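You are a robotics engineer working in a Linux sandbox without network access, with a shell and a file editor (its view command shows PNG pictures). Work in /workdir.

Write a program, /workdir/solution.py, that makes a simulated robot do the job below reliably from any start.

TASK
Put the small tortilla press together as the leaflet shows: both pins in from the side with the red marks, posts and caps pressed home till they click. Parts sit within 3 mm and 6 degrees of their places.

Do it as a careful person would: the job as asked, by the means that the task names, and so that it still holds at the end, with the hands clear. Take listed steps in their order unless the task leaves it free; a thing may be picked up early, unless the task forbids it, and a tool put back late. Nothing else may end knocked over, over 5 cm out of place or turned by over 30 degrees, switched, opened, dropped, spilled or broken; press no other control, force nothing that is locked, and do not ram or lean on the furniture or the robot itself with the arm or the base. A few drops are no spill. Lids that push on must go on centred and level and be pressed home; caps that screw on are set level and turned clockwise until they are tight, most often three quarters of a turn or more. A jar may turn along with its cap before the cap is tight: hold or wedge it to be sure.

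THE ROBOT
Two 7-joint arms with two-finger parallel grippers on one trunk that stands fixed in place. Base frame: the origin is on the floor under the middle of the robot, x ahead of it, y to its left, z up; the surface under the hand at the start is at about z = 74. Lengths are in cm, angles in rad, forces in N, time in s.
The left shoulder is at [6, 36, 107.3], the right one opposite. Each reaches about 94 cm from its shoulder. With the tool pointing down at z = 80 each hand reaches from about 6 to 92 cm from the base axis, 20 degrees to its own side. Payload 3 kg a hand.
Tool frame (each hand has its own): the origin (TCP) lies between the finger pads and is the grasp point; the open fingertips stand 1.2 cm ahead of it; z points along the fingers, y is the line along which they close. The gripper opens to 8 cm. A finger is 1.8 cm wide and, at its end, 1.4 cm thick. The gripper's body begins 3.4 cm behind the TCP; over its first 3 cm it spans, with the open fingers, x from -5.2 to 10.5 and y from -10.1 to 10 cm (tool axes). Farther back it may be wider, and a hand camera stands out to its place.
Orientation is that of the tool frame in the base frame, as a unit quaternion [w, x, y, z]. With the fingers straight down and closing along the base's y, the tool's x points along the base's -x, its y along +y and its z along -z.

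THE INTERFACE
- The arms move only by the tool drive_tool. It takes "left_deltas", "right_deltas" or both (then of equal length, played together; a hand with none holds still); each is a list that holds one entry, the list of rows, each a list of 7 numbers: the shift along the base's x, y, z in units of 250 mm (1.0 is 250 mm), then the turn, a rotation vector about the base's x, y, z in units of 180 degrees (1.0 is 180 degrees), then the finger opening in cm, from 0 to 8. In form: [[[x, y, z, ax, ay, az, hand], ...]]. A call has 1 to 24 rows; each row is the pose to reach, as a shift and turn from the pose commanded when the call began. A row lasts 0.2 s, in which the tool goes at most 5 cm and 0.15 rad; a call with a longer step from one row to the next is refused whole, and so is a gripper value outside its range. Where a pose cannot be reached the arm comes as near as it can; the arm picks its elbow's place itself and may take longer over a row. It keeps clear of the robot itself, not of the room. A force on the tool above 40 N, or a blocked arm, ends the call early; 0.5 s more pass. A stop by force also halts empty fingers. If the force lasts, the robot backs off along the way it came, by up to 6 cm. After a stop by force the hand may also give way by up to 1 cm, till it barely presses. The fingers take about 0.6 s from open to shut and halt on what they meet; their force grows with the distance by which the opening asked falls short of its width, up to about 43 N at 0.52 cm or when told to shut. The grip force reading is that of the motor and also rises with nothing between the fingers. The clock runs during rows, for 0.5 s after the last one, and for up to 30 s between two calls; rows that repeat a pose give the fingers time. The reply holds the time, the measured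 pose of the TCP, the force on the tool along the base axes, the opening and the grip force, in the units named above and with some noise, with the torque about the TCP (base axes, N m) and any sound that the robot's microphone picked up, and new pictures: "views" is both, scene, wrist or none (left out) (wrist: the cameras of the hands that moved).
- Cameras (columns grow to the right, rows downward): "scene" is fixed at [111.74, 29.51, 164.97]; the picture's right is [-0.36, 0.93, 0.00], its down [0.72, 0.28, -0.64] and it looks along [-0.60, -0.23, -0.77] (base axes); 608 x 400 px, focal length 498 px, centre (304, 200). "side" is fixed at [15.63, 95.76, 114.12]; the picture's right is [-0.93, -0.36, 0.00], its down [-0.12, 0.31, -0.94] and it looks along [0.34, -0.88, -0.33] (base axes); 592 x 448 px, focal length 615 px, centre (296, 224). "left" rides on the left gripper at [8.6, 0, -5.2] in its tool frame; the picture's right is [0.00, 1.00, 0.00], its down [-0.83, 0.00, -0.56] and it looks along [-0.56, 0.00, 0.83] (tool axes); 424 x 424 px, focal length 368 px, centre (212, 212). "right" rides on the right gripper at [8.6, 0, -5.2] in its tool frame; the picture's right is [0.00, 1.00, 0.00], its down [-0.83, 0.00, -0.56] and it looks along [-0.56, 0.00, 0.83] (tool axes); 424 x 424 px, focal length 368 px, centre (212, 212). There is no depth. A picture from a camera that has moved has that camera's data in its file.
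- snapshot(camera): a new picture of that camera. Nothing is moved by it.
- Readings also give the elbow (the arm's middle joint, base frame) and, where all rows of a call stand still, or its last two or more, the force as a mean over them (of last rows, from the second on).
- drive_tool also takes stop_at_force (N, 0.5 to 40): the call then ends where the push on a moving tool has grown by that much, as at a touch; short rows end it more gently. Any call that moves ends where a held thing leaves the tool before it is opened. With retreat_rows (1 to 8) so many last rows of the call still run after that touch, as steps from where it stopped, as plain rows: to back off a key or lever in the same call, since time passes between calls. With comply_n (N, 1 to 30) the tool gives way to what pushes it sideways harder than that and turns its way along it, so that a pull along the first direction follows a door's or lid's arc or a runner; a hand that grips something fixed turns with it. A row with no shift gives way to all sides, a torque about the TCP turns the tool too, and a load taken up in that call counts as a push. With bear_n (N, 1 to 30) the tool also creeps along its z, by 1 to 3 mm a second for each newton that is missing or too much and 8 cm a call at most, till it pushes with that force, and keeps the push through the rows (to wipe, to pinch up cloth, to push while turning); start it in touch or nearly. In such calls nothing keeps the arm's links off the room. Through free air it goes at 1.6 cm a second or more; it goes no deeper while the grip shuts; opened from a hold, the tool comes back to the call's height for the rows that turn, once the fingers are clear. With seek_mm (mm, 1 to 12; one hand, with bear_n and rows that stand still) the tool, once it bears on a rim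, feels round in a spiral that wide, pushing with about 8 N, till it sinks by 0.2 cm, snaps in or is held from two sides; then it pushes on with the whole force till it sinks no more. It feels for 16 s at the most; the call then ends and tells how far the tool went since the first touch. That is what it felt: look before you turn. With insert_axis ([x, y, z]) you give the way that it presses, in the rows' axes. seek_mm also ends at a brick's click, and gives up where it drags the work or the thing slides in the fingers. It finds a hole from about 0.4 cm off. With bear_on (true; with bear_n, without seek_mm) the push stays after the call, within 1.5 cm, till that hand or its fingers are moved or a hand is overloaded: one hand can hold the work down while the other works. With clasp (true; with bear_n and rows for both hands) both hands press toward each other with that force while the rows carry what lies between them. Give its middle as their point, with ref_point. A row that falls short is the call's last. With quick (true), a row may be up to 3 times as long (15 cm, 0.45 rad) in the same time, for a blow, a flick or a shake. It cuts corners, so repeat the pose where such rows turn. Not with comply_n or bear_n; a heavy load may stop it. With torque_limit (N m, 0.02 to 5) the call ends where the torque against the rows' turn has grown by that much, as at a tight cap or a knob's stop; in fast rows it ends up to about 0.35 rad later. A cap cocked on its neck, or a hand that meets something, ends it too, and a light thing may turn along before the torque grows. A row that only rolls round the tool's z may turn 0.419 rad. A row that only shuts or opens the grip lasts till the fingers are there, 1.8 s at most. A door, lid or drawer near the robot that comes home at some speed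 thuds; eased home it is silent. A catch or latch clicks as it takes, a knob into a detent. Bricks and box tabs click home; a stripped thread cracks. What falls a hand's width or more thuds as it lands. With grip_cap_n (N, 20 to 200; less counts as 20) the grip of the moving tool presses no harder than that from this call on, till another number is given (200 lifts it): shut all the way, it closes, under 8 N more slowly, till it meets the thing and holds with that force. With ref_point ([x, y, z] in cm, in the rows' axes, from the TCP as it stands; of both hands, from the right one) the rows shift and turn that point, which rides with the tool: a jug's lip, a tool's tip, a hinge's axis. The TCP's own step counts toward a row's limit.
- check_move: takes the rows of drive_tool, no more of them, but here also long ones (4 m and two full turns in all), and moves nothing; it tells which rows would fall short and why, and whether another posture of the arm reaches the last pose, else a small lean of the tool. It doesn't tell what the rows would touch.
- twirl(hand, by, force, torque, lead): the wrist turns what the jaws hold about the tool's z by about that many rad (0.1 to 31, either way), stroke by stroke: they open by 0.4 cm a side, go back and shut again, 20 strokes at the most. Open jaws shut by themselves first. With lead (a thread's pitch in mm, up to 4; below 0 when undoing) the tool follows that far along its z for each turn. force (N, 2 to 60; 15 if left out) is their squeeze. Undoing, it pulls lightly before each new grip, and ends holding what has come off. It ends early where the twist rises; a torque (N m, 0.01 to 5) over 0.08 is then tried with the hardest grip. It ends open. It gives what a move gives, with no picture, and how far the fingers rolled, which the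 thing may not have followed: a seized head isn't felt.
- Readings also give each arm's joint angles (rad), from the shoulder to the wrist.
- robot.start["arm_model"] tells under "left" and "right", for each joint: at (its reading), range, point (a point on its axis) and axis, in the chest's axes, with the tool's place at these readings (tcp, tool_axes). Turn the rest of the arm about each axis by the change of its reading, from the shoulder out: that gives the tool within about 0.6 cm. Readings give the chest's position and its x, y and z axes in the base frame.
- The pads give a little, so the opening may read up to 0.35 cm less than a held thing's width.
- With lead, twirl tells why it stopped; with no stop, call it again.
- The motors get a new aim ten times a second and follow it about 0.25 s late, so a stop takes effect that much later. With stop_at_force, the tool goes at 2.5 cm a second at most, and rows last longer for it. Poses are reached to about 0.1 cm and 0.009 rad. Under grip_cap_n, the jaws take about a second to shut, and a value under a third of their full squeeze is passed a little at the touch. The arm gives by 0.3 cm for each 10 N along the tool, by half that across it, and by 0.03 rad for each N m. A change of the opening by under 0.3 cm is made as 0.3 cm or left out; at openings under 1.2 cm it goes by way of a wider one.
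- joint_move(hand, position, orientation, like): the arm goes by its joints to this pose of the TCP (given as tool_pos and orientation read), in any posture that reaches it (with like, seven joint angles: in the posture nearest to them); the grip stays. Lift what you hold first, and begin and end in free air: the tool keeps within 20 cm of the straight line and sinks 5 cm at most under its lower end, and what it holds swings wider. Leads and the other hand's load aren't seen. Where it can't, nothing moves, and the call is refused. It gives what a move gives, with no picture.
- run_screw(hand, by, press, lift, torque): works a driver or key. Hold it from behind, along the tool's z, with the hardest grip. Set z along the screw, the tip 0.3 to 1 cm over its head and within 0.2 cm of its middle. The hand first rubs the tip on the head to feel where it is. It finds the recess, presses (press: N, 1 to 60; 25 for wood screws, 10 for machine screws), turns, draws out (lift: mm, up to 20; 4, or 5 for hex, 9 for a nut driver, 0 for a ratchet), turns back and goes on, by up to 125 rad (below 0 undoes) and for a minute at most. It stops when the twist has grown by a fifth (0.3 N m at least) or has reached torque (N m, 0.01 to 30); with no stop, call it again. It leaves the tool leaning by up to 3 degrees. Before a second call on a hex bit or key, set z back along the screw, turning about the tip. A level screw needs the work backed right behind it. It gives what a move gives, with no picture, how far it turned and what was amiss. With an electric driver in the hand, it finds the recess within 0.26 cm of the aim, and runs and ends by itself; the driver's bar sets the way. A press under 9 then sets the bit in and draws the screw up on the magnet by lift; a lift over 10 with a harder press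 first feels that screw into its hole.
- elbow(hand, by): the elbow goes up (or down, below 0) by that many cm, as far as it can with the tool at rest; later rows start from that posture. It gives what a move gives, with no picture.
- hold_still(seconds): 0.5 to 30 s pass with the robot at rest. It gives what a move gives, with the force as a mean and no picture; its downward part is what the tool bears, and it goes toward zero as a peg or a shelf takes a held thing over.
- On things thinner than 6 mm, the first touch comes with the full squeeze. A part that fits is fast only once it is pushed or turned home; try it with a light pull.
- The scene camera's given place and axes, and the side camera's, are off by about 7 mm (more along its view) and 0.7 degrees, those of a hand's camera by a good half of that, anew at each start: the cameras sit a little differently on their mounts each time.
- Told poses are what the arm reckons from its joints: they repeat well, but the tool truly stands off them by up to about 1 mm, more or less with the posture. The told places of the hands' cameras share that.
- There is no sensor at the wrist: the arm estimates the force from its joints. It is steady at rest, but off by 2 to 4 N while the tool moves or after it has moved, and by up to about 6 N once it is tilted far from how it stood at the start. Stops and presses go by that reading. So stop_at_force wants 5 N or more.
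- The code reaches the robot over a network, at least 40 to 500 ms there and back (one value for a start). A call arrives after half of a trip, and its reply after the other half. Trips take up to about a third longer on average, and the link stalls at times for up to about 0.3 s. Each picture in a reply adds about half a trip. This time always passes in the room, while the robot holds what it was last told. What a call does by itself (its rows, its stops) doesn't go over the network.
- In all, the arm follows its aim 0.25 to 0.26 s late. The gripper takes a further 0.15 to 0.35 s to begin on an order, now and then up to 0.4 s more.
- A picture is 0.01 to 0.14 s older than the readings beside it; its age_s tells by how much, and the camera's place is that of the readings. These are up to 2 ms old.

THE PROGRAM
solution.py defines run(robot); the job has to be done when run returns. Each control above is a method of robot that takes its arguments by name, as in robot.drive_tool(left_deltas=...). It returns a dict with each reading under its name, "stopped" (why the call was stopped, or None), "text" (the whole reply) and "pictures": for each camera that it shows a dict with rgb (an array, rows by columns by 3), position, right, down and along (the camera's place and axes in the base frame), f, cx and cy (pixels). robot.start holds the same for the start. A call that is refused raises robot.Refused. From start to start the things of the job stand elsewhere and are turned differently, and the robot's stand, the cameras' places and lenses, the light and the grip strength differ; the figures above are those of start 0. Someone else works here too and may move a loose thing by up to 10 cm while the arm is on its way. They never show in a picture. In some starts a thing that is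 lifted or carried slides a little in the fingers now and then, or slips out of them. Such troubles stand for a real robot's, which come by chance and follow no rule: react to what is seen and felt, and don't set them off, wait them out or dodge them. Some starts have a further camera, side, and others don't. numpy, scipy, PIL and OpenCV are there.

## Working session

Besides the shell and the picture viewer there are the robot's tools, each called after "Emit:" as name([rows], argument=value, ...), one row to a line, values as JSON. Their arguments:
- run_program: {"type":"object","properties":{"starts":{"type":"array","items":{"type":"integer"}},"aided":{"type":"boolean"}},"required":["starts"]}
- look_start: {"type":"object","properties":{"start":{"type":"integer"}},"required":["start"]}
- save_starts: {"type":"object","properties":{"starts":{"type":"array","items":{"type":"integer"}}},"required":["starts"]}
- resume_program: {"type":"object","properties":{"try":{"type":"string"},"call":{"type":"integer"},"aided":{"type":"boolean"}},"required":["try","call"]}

Start 0 reads:
time: 0.0
left_tool_pos: [49.84, 21.11, 102.53]
left_orientation: [-0.001, 0.0, 1.0, 0.0]
left_ft_force: [0.0, 0.0, 0.0]
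left_ft_torque: [0.0, 0.0, 0.0]
left_grip_width: 8.0
left_finger_force: 0.0
left_joint angles: [0.216, -0.195, 0.108, 2.416, 0.026, 0.922, 0.305]
left_elbow: [7.62, 34.7, 139.9]
right_tool_pos: [53.26, -22.39, 101.2]
right_orientation: [0.001, 0.0, 1.0, 0.0]
right_ft_force: [0.0, 0.0, 0.0]
right_ft_torque: [0.0, 0.0, 0.0]
right_grip_width: 8.0
right_finger_force: 0.0
right_joint angles: [0.188, -0.094, 0.091, 2.342, 0.01, 0.892, 0.272]
right_elbow: [11.0, -34.29, 139.5]
chest position: [0.01, 0.01, 107.3]
chest axes: [[1.0, 0.0004, 0.0], [-0.0004, 1.0, 0.0], [0.0, 0.0, 1.0]]
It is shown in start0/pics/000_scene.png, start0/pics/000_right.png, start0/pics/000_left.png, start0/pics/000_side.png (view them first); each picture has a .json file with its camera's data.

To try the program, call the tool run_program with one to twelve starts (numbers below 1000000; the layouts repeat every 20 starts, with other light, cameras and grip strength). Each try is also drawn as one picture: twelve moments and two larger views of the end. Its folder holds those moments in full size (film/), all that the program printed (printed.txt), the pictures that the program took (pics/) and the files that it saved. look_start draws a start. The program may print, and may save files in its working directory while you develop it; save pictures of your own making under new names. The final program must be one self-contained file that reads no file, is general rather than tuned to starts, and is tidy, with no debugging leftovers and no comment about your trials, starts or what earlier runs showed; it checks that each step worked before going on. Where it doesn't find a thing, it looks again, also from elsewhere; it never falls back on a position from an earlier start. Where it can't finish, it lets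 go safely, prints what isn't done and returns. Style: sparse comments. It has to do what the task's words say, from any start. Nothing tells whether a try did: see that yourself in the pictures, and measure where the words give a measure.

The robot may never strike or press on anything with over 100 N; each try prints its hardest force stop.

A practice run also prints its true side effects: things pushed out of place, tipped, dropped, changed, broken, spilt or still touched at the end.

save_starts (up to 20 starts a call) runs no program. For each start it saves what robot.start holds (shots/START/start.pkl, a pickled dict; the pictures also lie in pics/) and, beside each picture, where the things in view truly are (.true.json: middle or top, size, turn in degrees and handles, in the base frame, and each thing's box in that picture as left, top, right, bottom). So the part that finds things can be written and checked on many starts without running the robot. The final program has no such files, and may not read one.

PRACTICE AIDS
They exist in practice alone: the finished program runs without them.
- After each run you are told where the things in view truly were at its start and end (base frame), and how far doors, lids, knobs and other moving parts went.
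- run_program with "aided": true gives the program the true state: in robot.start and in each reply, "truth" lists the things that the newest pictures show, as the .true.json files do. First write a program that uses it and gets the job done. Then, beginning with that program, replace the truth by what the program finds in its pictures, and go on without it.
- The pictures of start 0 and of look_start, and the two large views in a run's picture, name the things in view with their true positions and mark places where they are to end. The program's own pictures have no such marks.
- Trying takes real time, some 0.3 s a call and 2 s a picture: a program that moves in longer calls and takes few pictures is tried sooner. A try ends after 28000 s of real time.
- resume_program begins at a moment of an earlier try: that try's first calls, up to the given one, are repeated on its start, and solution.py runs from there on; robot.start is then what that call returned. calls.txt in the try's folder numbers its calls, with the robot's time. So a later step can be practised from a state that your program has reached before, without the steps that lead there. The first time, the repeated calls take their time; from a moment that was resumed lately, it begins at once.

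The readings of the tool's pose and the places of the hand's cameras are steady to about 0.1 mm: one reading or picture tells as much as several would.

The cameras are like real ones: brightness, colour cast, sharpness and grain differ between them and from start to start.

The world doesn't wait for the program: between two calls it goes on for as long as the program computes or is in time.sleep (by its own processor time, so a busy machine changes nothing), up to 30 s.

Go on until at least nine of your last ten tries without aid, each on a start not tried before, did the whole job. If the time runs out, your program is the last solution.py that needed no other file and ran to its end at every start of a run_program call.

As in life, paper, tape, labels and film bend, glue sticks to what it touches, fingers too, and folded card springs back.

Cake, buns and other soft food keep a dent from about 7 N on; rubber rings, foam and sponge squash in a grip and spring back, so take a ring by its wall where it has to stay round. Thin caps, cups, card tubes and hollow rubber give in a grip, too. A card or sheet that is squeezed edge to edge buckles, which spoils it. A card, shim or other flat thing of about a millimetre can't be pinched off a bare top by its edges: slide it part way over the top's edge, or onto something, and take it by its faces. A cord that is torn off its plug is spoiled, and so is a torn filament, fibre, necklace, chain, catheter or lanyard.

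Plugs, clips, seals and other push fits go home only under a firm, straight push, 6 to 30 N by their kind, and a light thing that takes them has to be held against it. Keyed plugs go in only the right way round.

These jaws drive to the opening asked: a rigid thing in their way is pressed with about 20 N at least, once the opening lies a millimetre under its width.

```bash
cd /workdir; ls -laR . | head -60; cat start0/pics/*.json
```

```text
.:
total 16
drwxr-xr-x  4 agent agent 4096 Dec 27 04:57 .
drwxr-xr-x 22 root  root  4096 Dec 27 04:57 ..
drwxr-xr-x  2 agent agent 4096 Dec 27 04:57 pics
drwxr-xr-x  3 agent agent 4096 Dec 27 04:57 start0

./pics:
total 8
drwxr-xr-x 2 agent agent 4096 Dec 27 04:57 .
drwxr-xr-x 4 agent agent 4096 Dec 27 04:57 ..

./start0:
total 12
drwxr-xr-x 3 agent agent 4096 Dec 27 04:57 .
drwxr-xr-x 4 agent agent 4096 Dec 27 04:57 ..
drwxr-xr-x 2 agent agent 4096 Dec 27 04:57 pics

./start0/pics:
total 1260
drwxr-xr-x 2 agent agent   4096 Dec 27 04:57 .
drwxr-xr-x 3 agent agent   4096 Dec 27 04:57 ..
-rw-r--r-- 1 agent agent    195 Jan  1  1970 000_left.json
-rw-r--r-- 1 agent agent 209003 Jan  1  1970 000_left.png
-rw-r--r-- 1 agent agent    196 Jan  1  1970 000_right.json
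-rw-r--r-- 1 agent agent 259669 Jan  1  1970 000_right.png
-rw-r--r-- 1 agent agent    196 Jan  1  1970 000_scene.json
-rw-r--r-- 1 agent agent 384316 Jan  1  1970 000_scene.png
-rw-r--r-- 1 agent agent    195 Jan  1  1970 000_side.json
-rw-r--r-- 1 agent agent 402485 Jan  1  1970 000_side.png
{"position": [41.34, 21.25, 107.63], "right": [0.0009, 1.0, -0.0001], "down": [0.8277, -0.0007, 0.5612], "along": [0.5612, -0.0005, -0.8277], "f": 368.3, "cx": 212.0, "cy": 212.0, "age_s": 0.022}{"position": [44.63, -22.38, 106.28], "right": [0.0004, 1.0, -0.0004], "down": [0.8266, -0.0001, 0.5627], "along": [0.5627, -0.0006, -0.8266], "f": 368.3, "cx": 212.0, "cy": 212.0, "age_s": 0.038}{"position": [111.74, 29.51, 164.97], "right": [-0.3603, 0.9328, 0.0], "down": [0.7167, 0.2768, -0.6401], "along": [-0.5971, -0.2306, -0.7683], "f": 497.7, "cx": 304.0, "cy": 200.0, "age_s": 0.04}{"position": [15.63, 95.76, 114.12], "right": [-0.9342, -0.3567, 0.0], "down": [-0.117, 0.3063, -0.9447], "along": [0.337, -0.8826, -0.3279], "f": 615.4, "cx": 296.0, "cy": 224.0, "age_s": 0.041}
```

View /workdir/start0/pics/000_scene.png

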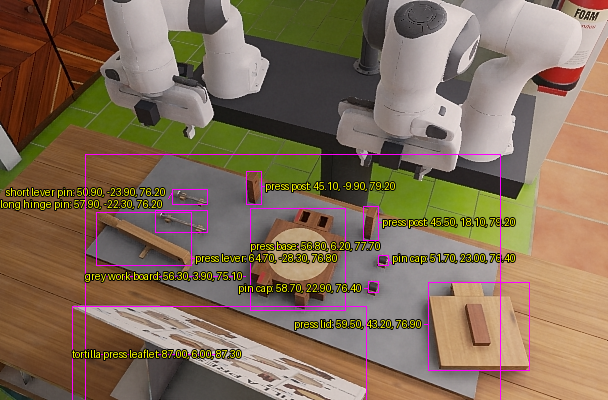

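View /workdir/start0/pics/000_right.png

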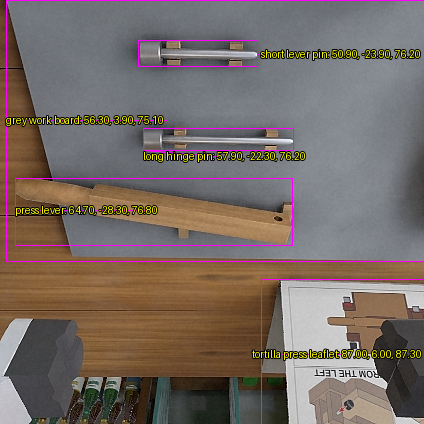

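View /workdir/start0/pics/000_left.png

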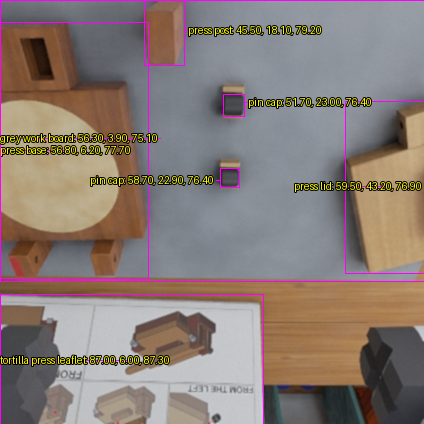

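View /workdir/start0/pics/000_side.png

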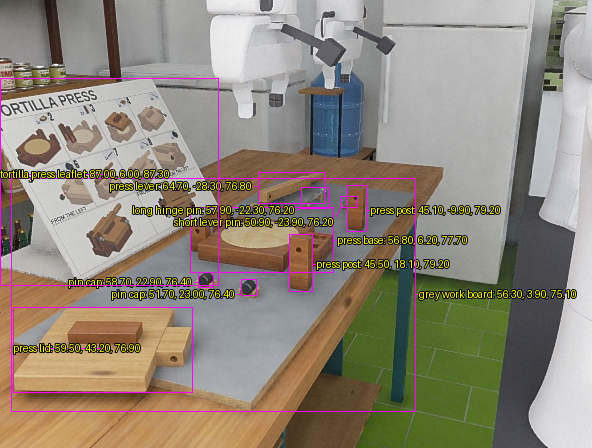

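Emit:
save_starts(starts=[0,1,2,3,4,5,6,7,8,9,10,11,12,13,14,15,16,17,18,19])

```text
shots/0: start.pkl, pics/000_scene.true.json, pics/000_right.true.json, pics/000_left.true.json, pics/000_side.true.json
shots/1: start.pkl, pics/000_scene.true.json, pics/000_right.true.json, pics/000_left.true.json, pics/000_side.true.json
shots/2: start.pkl, pics/000_scene.true.json, pics/000_right.true.json, pics/000_left.true.json, pics/000_side.true.json
shots/3: start.pkl, pics/000_scene.true.json, pics/000_right.true.json, pics/000_left.true.json, pics/000_side.true.json
shots/4: start.pkl, pics/000_scene.true.json, pics/000_right.true.json, pics/000_left.true.json, pics/000_side.true.json
shots/5: start.pkl, pics/000_scene.true.json, pics/000_right.true.json, pics/000_left.true.json, pics/000_side.true.json
shots/6: start.pkl, pics/000_scene.true.json, pics/000_right.true.json, pics/000_left.true.json, pics/000_side.true.json
shots/7: start.pkl, pics/000_scene.true.json, pics/000_right.true.json, pics/000_left.true.json, pics/000_side.true.json
shots/8: start.pkl, pics/000_scene.true.json, pics/000_right.true.json, pics/000_left.true.json, pics/000_side.true.json
shots/9: start.pkl, pics/000_scene.true.json, pics/000_right.true.json, pics/000_left.true.json, pics/000_side.true.json
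shots/10: start.pkl, pics/000_scene.true.json, pics/000_right.true.json, pics/000_left.true.json, pics/000_side.true.json
shots/11: start.pkl, pics/000_scene.true.json, pics/000_right.true.json, pics/000_left.true.json, pics/000_side.true.json
shots/12: start.pkl, pics/000_scene.true.json, pics/000_right.true.json, pics/000_left.true.json, pics/000_side.true.json
shots/13: start.pkl, pics/000_scene.true.json, pics/000_right.true.json, pics/000_left.true.json, pics/000_side.true.json
shots/14: start.pkl, pics/000_scene.true.json, pics/000_right.true.json, pics/000_left.true.json, pics/000_side.true.json
shots/15: start.pkl, pics/000_scene.true.json, pics/000_right.true.json, pics/000_left.true.json, pics/000_side.true.json
shots/16: start.pkl, pics/000_scene.true.json, pics/000_right.true.json, pics/000_left.true.json, pics/000_side.true.json
shots/17: start.pkl, pics/000_scene.true.json, pics/000_right.true.json, pics/000_left.true.json, pics/000_side.true.json
shots/18: start.pkl, pics/000_scene.true.json, pics/000_right.true.json, pics/000_left.true.json, pics/000_side.true.json
shots/19: start.pkl, pics/000_scene.true.json, pics/000_right.true.json, pics/000_left.true.json, pics/000_side.true.json
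```

```bash
cd /workdir; ls -R shots | head -40; nproc; free -g; python3 -c "import cv2, scipy, numpy; print(cv2.__version__, scipy.__version__, numpy.__version__)"; python3 --version; pip list 2>/dev/null
```

```text
shots:
0
1
10
11
12
13
14
15
16
17
18
19
2
3
4
5
6
7
8
9

shots/0:
pics
start.pkl

shots/0/pics:
000_left.json
000_left.png
000_left.true.json
000_right.json
000_right.png
000_right.true.json
000_scene.json
000_scene.png
000_scene.true.json
000_side.json
000_side.png
000_side.true.json

2
               total        used        free      shared  buff/cache   available
Mem:               3           0           3           0           0           3
Swap:              0           0           0
4.12.0 1.16.1 2.3.5
Python 3.13.15
```

```bash
cd /workdir; cat shots/0/pics/000_scene.true.json; echo; python3 -c "
import pickle
s=pickle.load(open('shots/0/start.pkl','rb'))
for k,v in s.items():
    if k=='pictures':
        for c,p in v.items(): print(c,{a:(b if a!='rgb' else b.shape) for a,b in p.items()})
    else: print(k,repr(v))
"
```

```text
{"time_s": 0.0, "things": [{"name": "press base", "centre": [56.8, 6.2, 77.7], "size": [16.0, 22.4, 5.0], "yaw": -88.0, "tilt": 0, "foot_top_z": [75.2, 80.2], "box": [250, 208, 345, 310]}, {"name": "press lid", "centre": [59.5, 43.2, 76.9], "size": [16.0, 17.3, 3.5], "yaw": 111.0, "tilt": 0, "foot_top_z": [75.2, 78.7], "box": [428, 282, 529, 370]}, {"name": "press lever", "centre": [64.7, -28.3, 76.8], "size": [2.2, 26.0, 2.2], "yaw": 171.0, "tilt": 3, "foot_top_z": [75.0, 78.6], "box": [96, 212, 191, 265]}, {"name": "long hinge pin", "centre": [57.9, -22.3, 76.2], "size": [1.8, 1.8, 12.9], "yaw": 179.0, "tilt": 90, "foot_top_z": [75.1, 77.3], "box": [155, 210, 207, 232]}, {"name": "short lever pin", "centre": [50.9,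 -23.9, 76.2], "size": [1.8, 1.8, 8.9], "yaw": 179.0, "tilt": 90, "foot_top_z": [75.1, 77.3], "box": [172, 189, 207, 204]}, {"name": "press post", "centre": [45.5, 18.1, 79.2], "size": [1.7, 2.9, 8.1], "yaw": -91.0, "tilt": 0, "foot_top_z": [75.2, 83.3], "box": [363, 206, 378, 240]}, {"name": "press post", "centre": [45.1, -9.9, 79.2], "size": [1.7, 2.9, 8.1], "yaw": -91.0, "tilt": 0, "foot_top_z": [75.2, 83.3], "box": [246, 171, 261, 204]}, {"name": "pin cap", "centre": [58.7, 22.9, 76.4], "size": [1.8, 1.8, 1.7], "yaw": -1.0, "tilt": 90, "foot_top_z": [75.4, 77.4], "box": [368, 281, 378, 292]}, {"name": "pin cap", "centre": [51.7, 23.0, 76.4], "size": [1.8, 1.8, 1.7], "yaw": -1.0, "tilt": 90, "foot_top_z": [75.4, 77.4], "box": [378, 255, 388, 265]}, {"name": "grey work board", "centre": [56.3, 3.9, 75.1], "size": [84.0, 33.0, 2.2], "yaw": -91.0, "tilt": 0, "foot_top_z": [74.0, 76.2], "box": [85, 154, 500, 400]}, {"name": "tortilla press leaflet", "centre": [87.0, 6.0, 87.3], "size": [42.0, 19.3, 26.5], "yaw": -92.0, "tilt": 0, "foot_top_z": [74.0, 100.5], "box": [72, 306, 366, 400]}]}
stopped None
text 'time: 0.0\nleft_tool_pos: [49.84, 21.11, 102.53]\nleft_orientation: [-0.001, 0.0, 1.0, 0.0]\nleft_ft_force: [0.0, 0.0, 0.0]\nleft_ft_torque: [0.0, 0.0, 0.0]\nleft_grip_width: 8.0\nleft_finger_force: 0.0\nleft_joint angles: [0.216, -0.195, 0.108, 2.416, 0.026, 0.922, 0.305]\nleft_elbow: [7.62, 34.7, 139.9]\nright_tool_pos: [53.26, -22.39, 101.2]\nright_orientation: [0.001, 0.0, 1.0, 0.0]\nright_ft_force: [0.0, 0.0, 0.0]\nright_ft_torque: [0.0, 0.0, 0.0]\nright_grip_width: 8.0\nright_finger_force: 0.0\nright_joint angles: [0.188, -0.094, 0.091, 2.342, 0.01, 0.892, 0.272]\nright_elbow: [11.0, -34.29, 139.5]\nchest position: [0.01, 0.01, 107.3]\nchest axes: [[1.0, 0.0004, 0.0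], [-0.0004, 1.0, 0.0], [0.0, 0.0, 1.0]]'
time 0.0
left_tool_pos [49.84, 21.11, 102.53]
left_orientation [-0.001, 0.0, 1.0, 0.0]
left_ft_force [0.0, 0.0, 0.0]
left_ft_torque [0.0, 0.0, 0.0]
left_grip_width 8.0
left_finger_force 0.0
left_joint angles [0.216, -0.195, 0.108, 2.416, 0.026, 0.922, 0.305]
left_elbow [7.62, 34.7, 139.9]
right_tool_pos [53.26, -22.39, 101.2]
right_orientation [0.001, 0.0, 1.0, 0.0]
right_ft_force [0.0, 0.0, 0.0]
right_ft_torque [0.0, 0.0, 0.0]
right_grip_width 8.0
right_finger_force 0.0
right_joint angles [0.188, -0.094, 0.091, 2.342, 0.01, 0.892, 0.272]
right_elbow [11.0, -34.29, 139.5]
chest position [0.01, 0.01, 107.3]
chest axes [[1.0, 0.0004, 0.0], [-0.0004, 1.0, 0.0], [0.0, 0.0, 1.0]]
scene {'position': array([111.74,  29.51, 164.97]), 'right': array([-0.3603,  0.9328,  0.    ]), 'down': array([ 0.7167,  0.2768, -0.6401]), 'along': array([-0.5971, -0.2306, -0.7683]), 'f': 497.7, 'cx': 304.0, 'cy': 200.0, 'age_s': 0.04, 'rgb': (400, 608, 3)}
right {'position': array([ 44.63, -22.38, 106.28]), 'right': array([ 4.e-04,  1.e+00, -4.e-04]), 'down': array([ 8.266e-01, -1.000e-04,  5.627e-01]), 'along': array([ 5.627e-01, -6.000e-04, -8.266e-01]), 'f': 368.3, 'cx': 212.0, 'cy': 212.0, 'age_s': 0.038, 'rgb': (424, 424, 3)}
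left {'position': array([ 41.34,  21.25, 107.63]), 'right': array([ 9.e-04,  1.e+00, -1.e-04]), 'down': array([ 8.277e-01, -7.000e-04,  5.612e-01]), 'along': array([ 5.612e-01, -5.000e-04, -8.277e-01]), 'f': 368.3, 'cx': 212.0, 'cy': 212.0, 'age_s': 0.022, 'rgb': (424, 424, 3)}
side {'position': array([ 15.63,  95.76, 114.12]), 'right': array([-0.9342, -0.3567,  0.    ]), 'down': array([-0.117 ,  0.3063, -0.9447]), 'along': array([ 0.337 , -0.8826, -0.3279]), 'f': 615.4, 'cx': 296.0, 'cy': 224.0, 'age_s': 0.041, 'rgb': (448, 592, 3)}
arm_model {'left': {'at': [0.21694, -0.19635, 0.10838, 2.41554, 0.02688, 0.92223, 0.30578], 'range': [[-2.86234, 2.86234], [-1.72788, 1.72788], [-2.86234, 2.86234], [0.10472, 3.03687], [-2.86234, 2.86234], [-0.57596, 3.12414], [-3.64774, 2.07694]], 'point': [[6.0, 36.0, 0.0], [6.0, 36.0, 0.0], [-0.02, 37.33, 30.99], [7.64, 34.72, 32.59], [41.48, 23.76, 15.94], [41.48, 23.76, 15.94], [49.86, 21.1, 5.23]], 'axis': [[0.0, 0.0, -1.0], [0.2153, 0.9765, 0.0], [0.1905, -0.042, -0.9808], [0.3176, 0.948, 0.0211], [-0.7592, 0.2409, 0.6047], [0.3023, 0.9532, -0.0003], [0.0009, 0.0, 1.0]], 'slides': [False, False, False, False, False, False, False], 'tcp': [49.85, 21.1, -4.77], 'tool_axes': [[-1.0, 0.0012, 0.0009], [0.0012, 1.0, 0.0], [-0.0009, 0.0, -1.0]]}, 'right': {'at': [0.18797, -0.0939, 0.09111, 2.34223, 0.0103, 0.89186, 0.27279], 'range': [[-2.86234, 2.86234], [-1.72788, 1.72788], [-2.86234, 2.86234], [0.10472, 3.03687], [-2.86234, 2.86234], [-0.57596, 3.12414], [-3.64774, 2.07694]], 'point': [[6.0, -36.0, 0.0], [6.0, -36.0, 0.0], [3.09, -36.55, 31.46], [10.98, -34.29, 32.23], [44.76, -24.79, 14.58], [44.76, -24.79, 14.58], [53.25, -22.42, 3.89]], 'axis': [[0.0, 0.0, 1.0], [-0.1868, 0.9824, 0.0], [-0.0922, -0.0175, 0.9956], [-0.275, 0.9614, -0.0085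], [0.7504, 0.2091, -0.6271], [-0.2687, 0.9632, -0.0005], [0.0012, -0.0001, -1.0]], 'slides': [False, False, False, False, False, False, False], 'tcp': [53.26, -22.42, -6.11], 'tool_axes': [[-1.0, 0.0007, -0.0012], [0.0007, 1.0, -0.0001], [0.0012, -0.0001, -1.0]]}}
```

```bash
cd /workdir; mkdir -p tmp; python3 -c "
import cv2,numpy as np
ims=[cv2.imread(f'shots/{i}/pics/000_scene.png') for i in range(20)]
print([i.shape for i in ims])
for k in range(0,20,6):
    sub=ims[k:k+6]
    while len(sub)<6: sub.append(np.zeros_like(ims[0]))
    sub=[cv2.resize(s,(608,400)) for s in sub]
    cv2.imwrite(f'tmp/m{k}.png',np.vstack([np.hstack(sub[j:j+2]) for j in range(0,6,2)]))
im=cv2.imread('shots/0/pics/000_side.png')
cv2.imwrite('tmp/leaf.png',cv2.resize(im[70:300,0:230],None,fx=4,fy=4,interpolation=cv2.INTER_CUBIC))
"
```

```text
[(400, 608, 3), (400, 608, 3), (400, 608, 3), (400, 608, 3), (400, 608, 3), (400, 608, 3), (400, 608, 3), (400, 608, 3), (400, 608, 3), (400, 608, 3), (400, 608, 3), (400, 608, 3), (400, 608, 3), (400, 608, 3), (400, 608, 3), (400, 608, 3), (400, 608, 3), (400, 608, 3), (400, 608, 3), (400, 608, 3)]
```

View /workdir/tmp/m0.png

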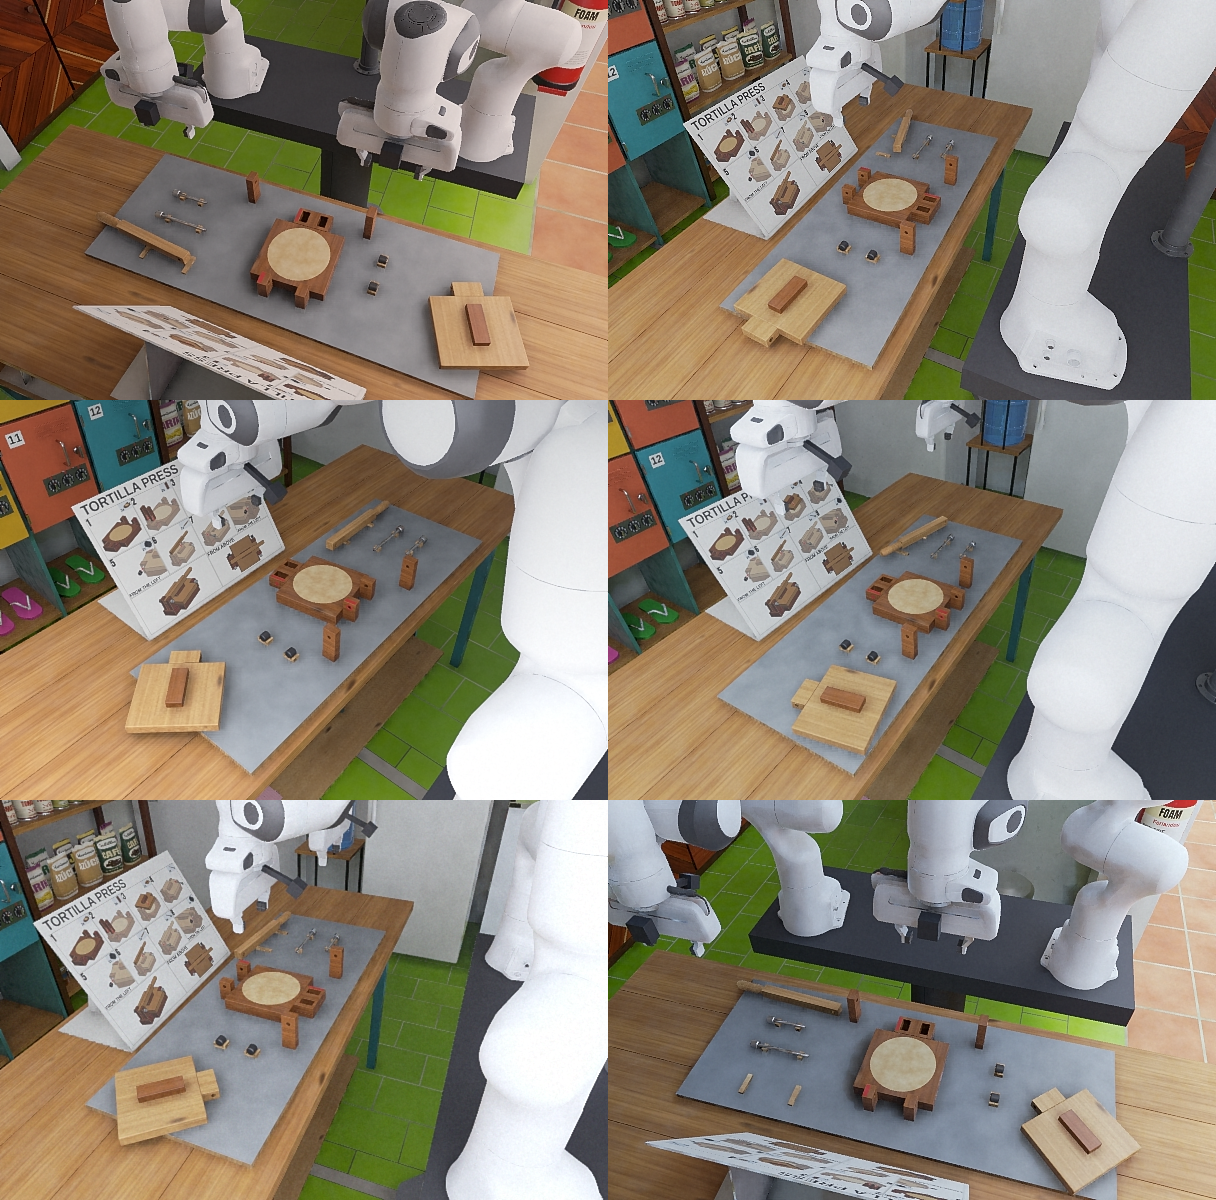

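View /workdir/tmp/leaf.png

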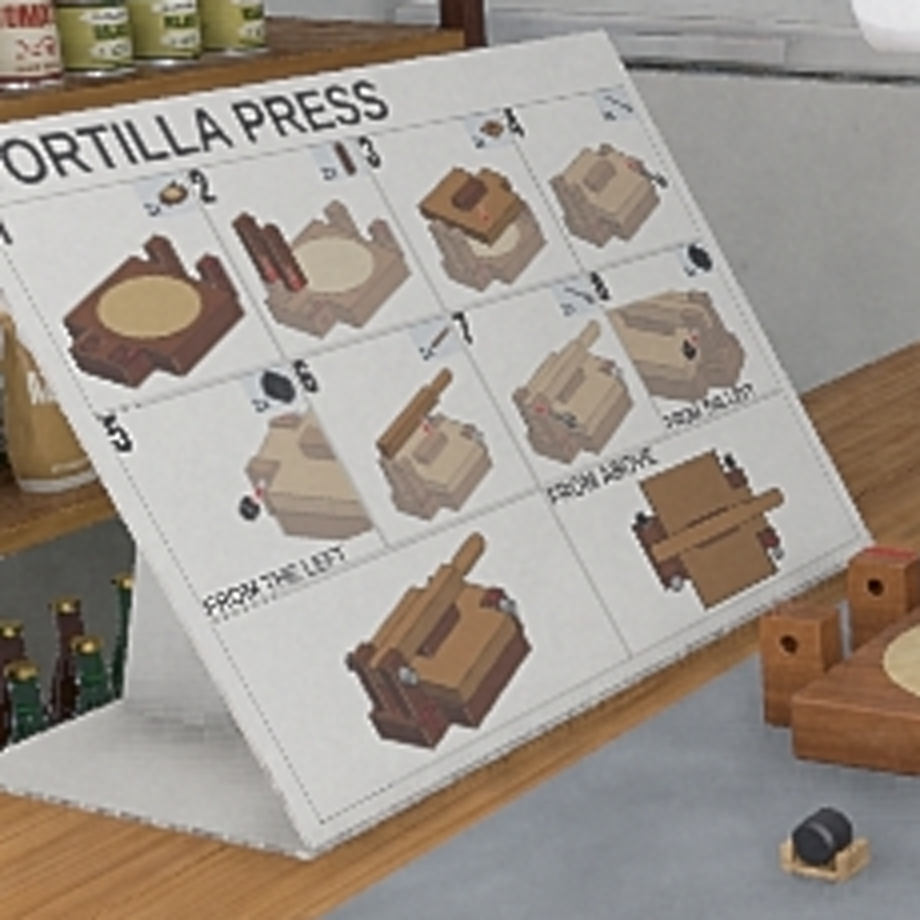

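```bash
cd /workdir; cat > tmp/tab.py <<'E'
import json,glob,pickle
for i in range(20):
    s=pickle.load(open(f'shots/{i}/start.pkl','rb'))
    T={}
    for f in glob.glob(f'shots/{i}/pics/*.true.json'):
        for t in json.load(open(f))['things']:
            T[(t['name'],tuple(t['centre']))]=t
    print('==',i,list(s['pictures']),s['left_tool_pos'],s['right_tool_pos'],s['chest position'])
    print('  '+'; '.join(f"{k[0].split()[-1] if 'pin' != k[0].split()[-1] else k[0].split()[0]} {t['centre']} {t['yaw']:.0f}" for k,t in sorted(T.items())))
E
python3 tmp/tab.py
```

```text
== 0 ['scene', 'right', 'left', 'side'] [49.84, 21.11, 102.53] [53.26, -22.39, 101.2] [0.01, 0.01, 107.3]
  board [56.3, 3.9, 75.1] -91; long [57.9, -22.3, 76.2] 179; cap [51.7, 23.0, 76.4] -1; cap [58.7, 22.9, 76.4] -1; base [56.8, 6.2, 77.7] -88; lever [64.7, -28.3, 76.8] 171; lid [59.5, 43.2, 76.9] 111; post [45.1, -9.9, 79.2] -91; post [45.5, 18.1, 79.2] -91; short [50.9, -23.9, 76.2] 179; leaflet [87.0, 6.0, 87.3] -92
== 1 ['scene', 'right', 'left', 'side'] [50.85, 23.6, 104.24] [66.49, -14.88, 108.8] [0.02, 0.0, 107.31]
  board [47.8, 14.7, 75.1] -89; long [50.4, -11.4, 76.2] -179; cap [42.4, 33.6, 76.4] 1; cap [49.4, 33.7, 76.4] 1; base [47.0, 14.7, 77.7] -89; lever [59.6, -18.3, 76.7] -163; lid [51.1, 51.8, 76.9] -3; post [36.4, 28.4, 79.2] -89; post [37.2, 0.4, 79.2] -89; short [43.5, -13.3, 76.2] -179; leaflet [77.3, 16.5, 87.3] -89
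== 2 ['scene', 'right', 'left', 'side'] [64.26, 23.43, 103.0] [58.28, -33.14, 108.0] [-0.0, 0.0, 107.29]
  board [56.0, 6.3, 75.1] -90; long [58.0, -19.8, 76.2] -180; cap [51.1, 25.3, 76.4] 0; cap [58.1, 25.3, 76.4] 0; base [59.0, 6.3, 77.7] 99; lever [67.0, -20.2, 76.9] 180; lid [61.0, 45.0, 76.9] -138; post [45.0, -7.7, 79.2] -90; post [45.0, 20.3, 79.2] -90; short [51.0, -21.5, 76.2] -180; leaflet [86.6, 19.2, 87.3] -90
== 3 ['scene', 'right', 'left', 'side'] [58.52, 29.61, 110.42] [61.93, -26.65, 101.72] [0.01, 0.01, 107.3]
  board [52.1, 10.2, 75.1] -89; long [54.6, -15.9, 76.2] -179; cap [46.8, 29.1, 76.4] 1; cap [53.7, 29.3, 76.4] 1; base [49.0, 8.9, 77.7] 92; lever [63.6, -15.9, 76.9] -14; lid [45.1, 42.3, 76.9] -77; post [40.8, 24.0, 79.2] -89; post [41.4, -4.0, 79.2] -89; short [47.7, -17.7, 76.2] -179; leaflet [81.6, 15.5, 87.3] -92
== 4 ['scene', 'right', 'left', 'side'] [56.6, 12.51, 100.52] [53.29, -23.21, 101.0] [0.01, 0.01, 107.31]
  board [57.8, 3.4, 75.1] -91; long [59.4, -22.8, 76.2] 179; cap [53.1, 22.4, 76.4] -1; cap [60.1, 22.3, 76.4] -1; base [57.0, 3.4, 77.7] -91; lever [71.1, -22.1, 76.8] 172; lid [61.7, 38.5, 76.9] 131; post [46.6, -10.5, 79.2] -91; post [47.0, 17.5, 79.2] -91; short [52.3, -24.4, 76.2] 179; leaflet [86.1, 8.9, 87.3] -90
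== 5 ['scene', 'right', 'left', 'side'] [40.55, 6.42, 105.41] [50.61, -37.8, 102.9] [-0.01, -0.01, 107.3]
  board [47.6, 2.6, 75.1] -89; long [49.9, -23.5, 76.2] -179; cap [42.5, 21.6, 76.4] 1; cap [49.5, 21.7, 76.4] 1; base [46.8, 2.6, 77.7] -89; lever [35.7, -28.3, 76.3] 177; lid [52.5, 36.8, 76.9] 135; post [36.5, 16.5, 79.2] -89; post [36.8, -11.5, 79.2] -89; short [42.9, -25.3, 76.2] -179; leaflet [77.0, -0.6, 87.3] -88
== 6 ['scene', 'right', 'left', 'side'] [52.5, 27.13, 102.12] [51.03, -10.79, 109.75] [0.02, -0.0, 107.29]
  board [47.4, 13.8, 75.1] -92; long [48.6, -12.4, 76.2] 178; cap [43.0, 32.9, 76.4] -2; cap [50.0, 32.7, 76.4] -2; base [46.6, 13.8, 77.7] -92; lever [57.6, -13.0, 76.9] 178; lid [55.3, 50.9, 76.9] 74; post [36.0, 0.1, 79.2] -92; post [36.8, 28.1, 79.2] -92; short [41.5, -13.9, 76.2] 178; leaflet [77.9, 10.1, 87.3] -90
== 7 ['scene', 'right', 'left', 'side'] [47.12, 37.97, 100.03] [48.28, -5.12, 100.57] [0.02, 0.0, 107.31]
  board [42.9, 20.4, 75.1] -89; long [45.4, -5.7, 76.2] -179; cap [37.6, 39.2, 76.4] 1; cap [44.6, 39.4, 76.4] 1; base [42.6, 17.1, 77.7] 94; lever [37.6, -19.1, 76.3] 100; lid [52.4, 55.2, 76.9] 124; post [31.6, 34.1, 79.2] -89; post [32.2, 6.1, 79.2] -89; short [38.5, -7.6, 76.2] -179; leaflet [72.9, 15.9, 87.3] -90
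== 8 ['scene', 'right', 'left', 'side'] [42.09, 30.01, 105.11] [64.51, -12.81, 101.11] [-0.0, -0.0, 107.29]
  board [56.4, 15.0, 75.1] -91; long [58.1, -11.2, 76.2] 180; cap [51.7, 34.0, 76.4] -1; cap [58.7, 34.0, 76.4] -1; base [55.6, 15.0, 77.7] -91; lever [67.2, -11.6, 76.9] 179; lid [65.0, 45.7, 76.9] -5; post [45.3, 1.1, 79.2] -91; post [45.5, 29.1, 79.2] -91; short [51.1, -12.8, 76.2] 180; leaflet [85.8, 4.8, 87.3] -91
== 9 ['scene', 'right', 'left', 'side'] [47.77, 31.12, 103.52] [63.31, -19.04, 102.02] [0.0, -0.01, 107.32]
  board [56.4, 12.3, 75.1] -90; long [58.4, -13.8, 76.2] -180; cap [51.4, 31.3, 76.4] 0; cap [58.4, 31.3, 76.4] 0; base [55.6, 12.3, 77.7] -90; lever [70.6, -2.2, 76.6] 6; lid [56.5, 45.6, 76.9] -89; post [45.3, 26.3, 79.2] -90; post [45.4, -1.7, 79.2] -90; short [51.4, -15.5, 76.2] -180; leaflet [86.5, 9.2, 87.3] -91
== 10 ['scene', 'right', 'left', 'side'] [45.81, 32.32, 110.61] [47.93, -7.42, 102.67] [-0.01, -0.01, 107.3]
  board [55.9, 14.6, 75.1] -90; long [57.8, -11.6, 76.2] 180; cap [51.0, 33.6, 76.4] 0; cap [58.0, 33.6, 76.4] 0; base [48.4, 16.0, 77.7] -101; lever [67.8, 0.8, 76.7] -19; lid [63.9, 51.9, 76.9] 158; post [44.8, 0.6, 79.2] -90; post [44.9, 28.6, 79.2] -90; short [50.8, -13.3, 76.2] 180
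== 11 ['scene', 'right', 'left', 'side'] [57.84, 17.18, 105.22] [57.4, -34.84, 101.34] [0.01, 0.0, 107.3]
  board [42.4, 1.9, 75.1] -92; long [43.6, -24.3, 76.2] 178; cap [38.1, 21.1, 76.4] -2; cap [45.1, 20.8, 76.4] -2; base [37.1, 0.6, 77.7] 85; lever [54.3, -19.1, 76.9] 1; lid [47.0, 40.2, 76.9] 106; post [31.0, -11.7, 79.2] -92; post [31.9, 16.3, 79.2] -92; short [36.5, -25.8, 76.2] 178; leaflet [72.6, 0.6, 87.3] -89
== 12 ['scene', 'right', 'left', 'side'] [56.47, 29.56, 107.57] [60.88, -13.15, 106.59] [-0.0, -0.0, 107.3]
  board [43.4, 13.0, 75.1] -90; long [45.3, -13.1, 76.2] 180; cap [38.6, 32.0, 76.4] 0; cap [45.6, 32.0, 76.4] 0; base [42.6, 13.0, 77.7] -90; lever [57.7, -8.9, 76.6] -177; lid [54.2, 50.5, 76.9] -112; post [32.4, -0.9, 79.2] -90; post [32.5, 27.1, 79.2] -90; short [38.3, -14.8, 76.2] 180; leaflet [72.5, 15.2, 87.3] -89
== 13 ['scene', 'right', 'left', 'side'] [59.46, 15.53, 109.21] [46.7, -35.01, 107.44] [-0.02, 0.0, 107.29]
  board [42.5, 1.2, 75.1] -89; long [44.8, -25.0, 76.2] -179; cap [37.3, 20.1, 76.4] 1; cap [44.3, 20.2, 76.4] 1; base [41.7, 1.1, 77.7] -89; lever [53.9, -25.2, 76.9] -179; lid [39.4, 37.6, 76.9] 178; post [31.3, 15.0, 79.2] -89; post [31.7, -13.0, 79.2] -89; short [37.9, -26.8, 76.2] -179; leaflet [72.6, -1.3, 87.3] -89
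== 14 ['scene', 'right', 'left', 'side'] [65.77, 23.65, 103.52] [58.72, -31.02, 104.42] [-0.03, 0.0, 107.31]
  board [47.5, 7.2, 75.1] -92; long [48.7, -19.0, 76.2] 178; cap [43.1, 26.3, 76.4] -2; cap [50.1, 26.1, 76.4] -2; base [46.7, 7.2, 77.7] -92; lever [54.1, -21.3, 76.3] -179; lid [62.1, 39.8, 76.9] -79; post [36.1, -6.5, 79.2] -92; post [36.9, 21.5, 79.2] -92; short [41.7, -20.5, 76.2] 178; leaflet [77.2, 6.2, 87.3] -90
== 15 ['scene', 'right', 'left', 'side'] [46.77, 23.9, 106.65] [50.35, -15.97, 104.45] [0.0, 0.0, 107.3]
  board [53.6, 10.4, 75.1] -90; long [55.5, -15.8, 76.2] 180; cap [48.7, 29.4, 76.4] 0; cap [55.7, 29.4, 76.4] 0; base [45.4, 9.7, 77.7] -95; lever [64.6, -16.1, 76.9] 180; lid [61.6, 49.4, 76.9] -180; post [42.6, -3.6, 79.2] -90; post [42.6, 24.4, 79.2] -90; short [48.5, -17.5, 76.2] -180; leaflet [82.1, 9.2, 87.3] -88
== 16 ['scene', 'right', 'left', 'side'] [62.66, 29.64, 110.68] [50.25, -25.81, 100.34] [0.0, 0.0, 107.31]
  board [47.3, 7.4, 75.1] -90; long [49.4, -18.7, 76.2] -180; cap [42.2, 26.4, 76.4] 0; cap [49.2, 26.4, 76.4] 0; base [46.5, 7.4, 77.7] -90; lever [57.8, -19.8, 76.9] 8; lid [46.0, 47.0, 76.9] 12; post [36.2, 21.3, 79.2] -90; post [36.3, -6.7, 79.2] -90; short [42.4, -20.5, 76.2] -180; leaflet [76.5, 20.6, 87.3] -87
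== 17 ['scene', 'right', 'left', 'side'] [57.51, 33.76, 109.53] [62.42, -26.92, 109.98] [0.01, 0.01, 107.3]
  board [42.6, 12.2, 75.1] -90; long [44.5, -14.0, 76.2] 180; cap [37.7, 31.2, 76.4] 0; cap [44.7, 31.2, 76.4] 0; base [41.8, 12.2, 77.7] -90; lever [54.2, -17.9, 76.9] 160; lid [46.1, 51.5, 76.9] -38; post [31.6, -1.8, 79.2] -90; post [31.6, 26.2, 79.2] -90; short [37.5, -15.7, 76.2] 180; leaflet [71.5, 14.5, 87.3] -90
== 18 ['scene', 'right', 'left', 'side'] [59.34, 18.15, 100.29] [58.68, -32.19, 106.8] [-0.0, -0.0, 107.3]
  board [47.8, 4.0, 75.1] -89; long [50.3, -22.1, 76.2] -179; cap [42.4, 22.9, 76.4] 1; cap [49.4, 23.1, 76.4] 1; base [47.0, 4.0, 77.7] -89; lever [60.4, -19.6, 76.9] -173; lid [52.0, 41.9, 76.9] -13; post [36.5, 17.8, 79.2] -89; post [37.1, -10.2, 79.2] -89; short [43.4, -23.9, 76.2] -179; leaflet [77.5, 15.1, 87.3] -90
== 19 ['scene', 'right', 'left', 'side'] [52.9, 24.18, 104.09] [55.04, -16.43, 106.48] [0.01, -0.02, 107.28]
  board [42.0, 10.7, 75.1] -92; long [43.1, -15.5, 76.2] 178; cap [37.8, 29.8, 76.4] -2; cap [44.8, 29.6, 76.4] -2; base [45.6, 15.3, 77.7] -88; lever [46.7, -23.3, 76.3] 178; lid [43.3, 44.7, 76.9] 14; post [30.6, -2.9, 79.2] -92; post [31.5, 25.0, 79.2] -92; short [36.0, -17.0, 76.2] 178; leaflet [71.8, 15.7, 87.3] -89
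```

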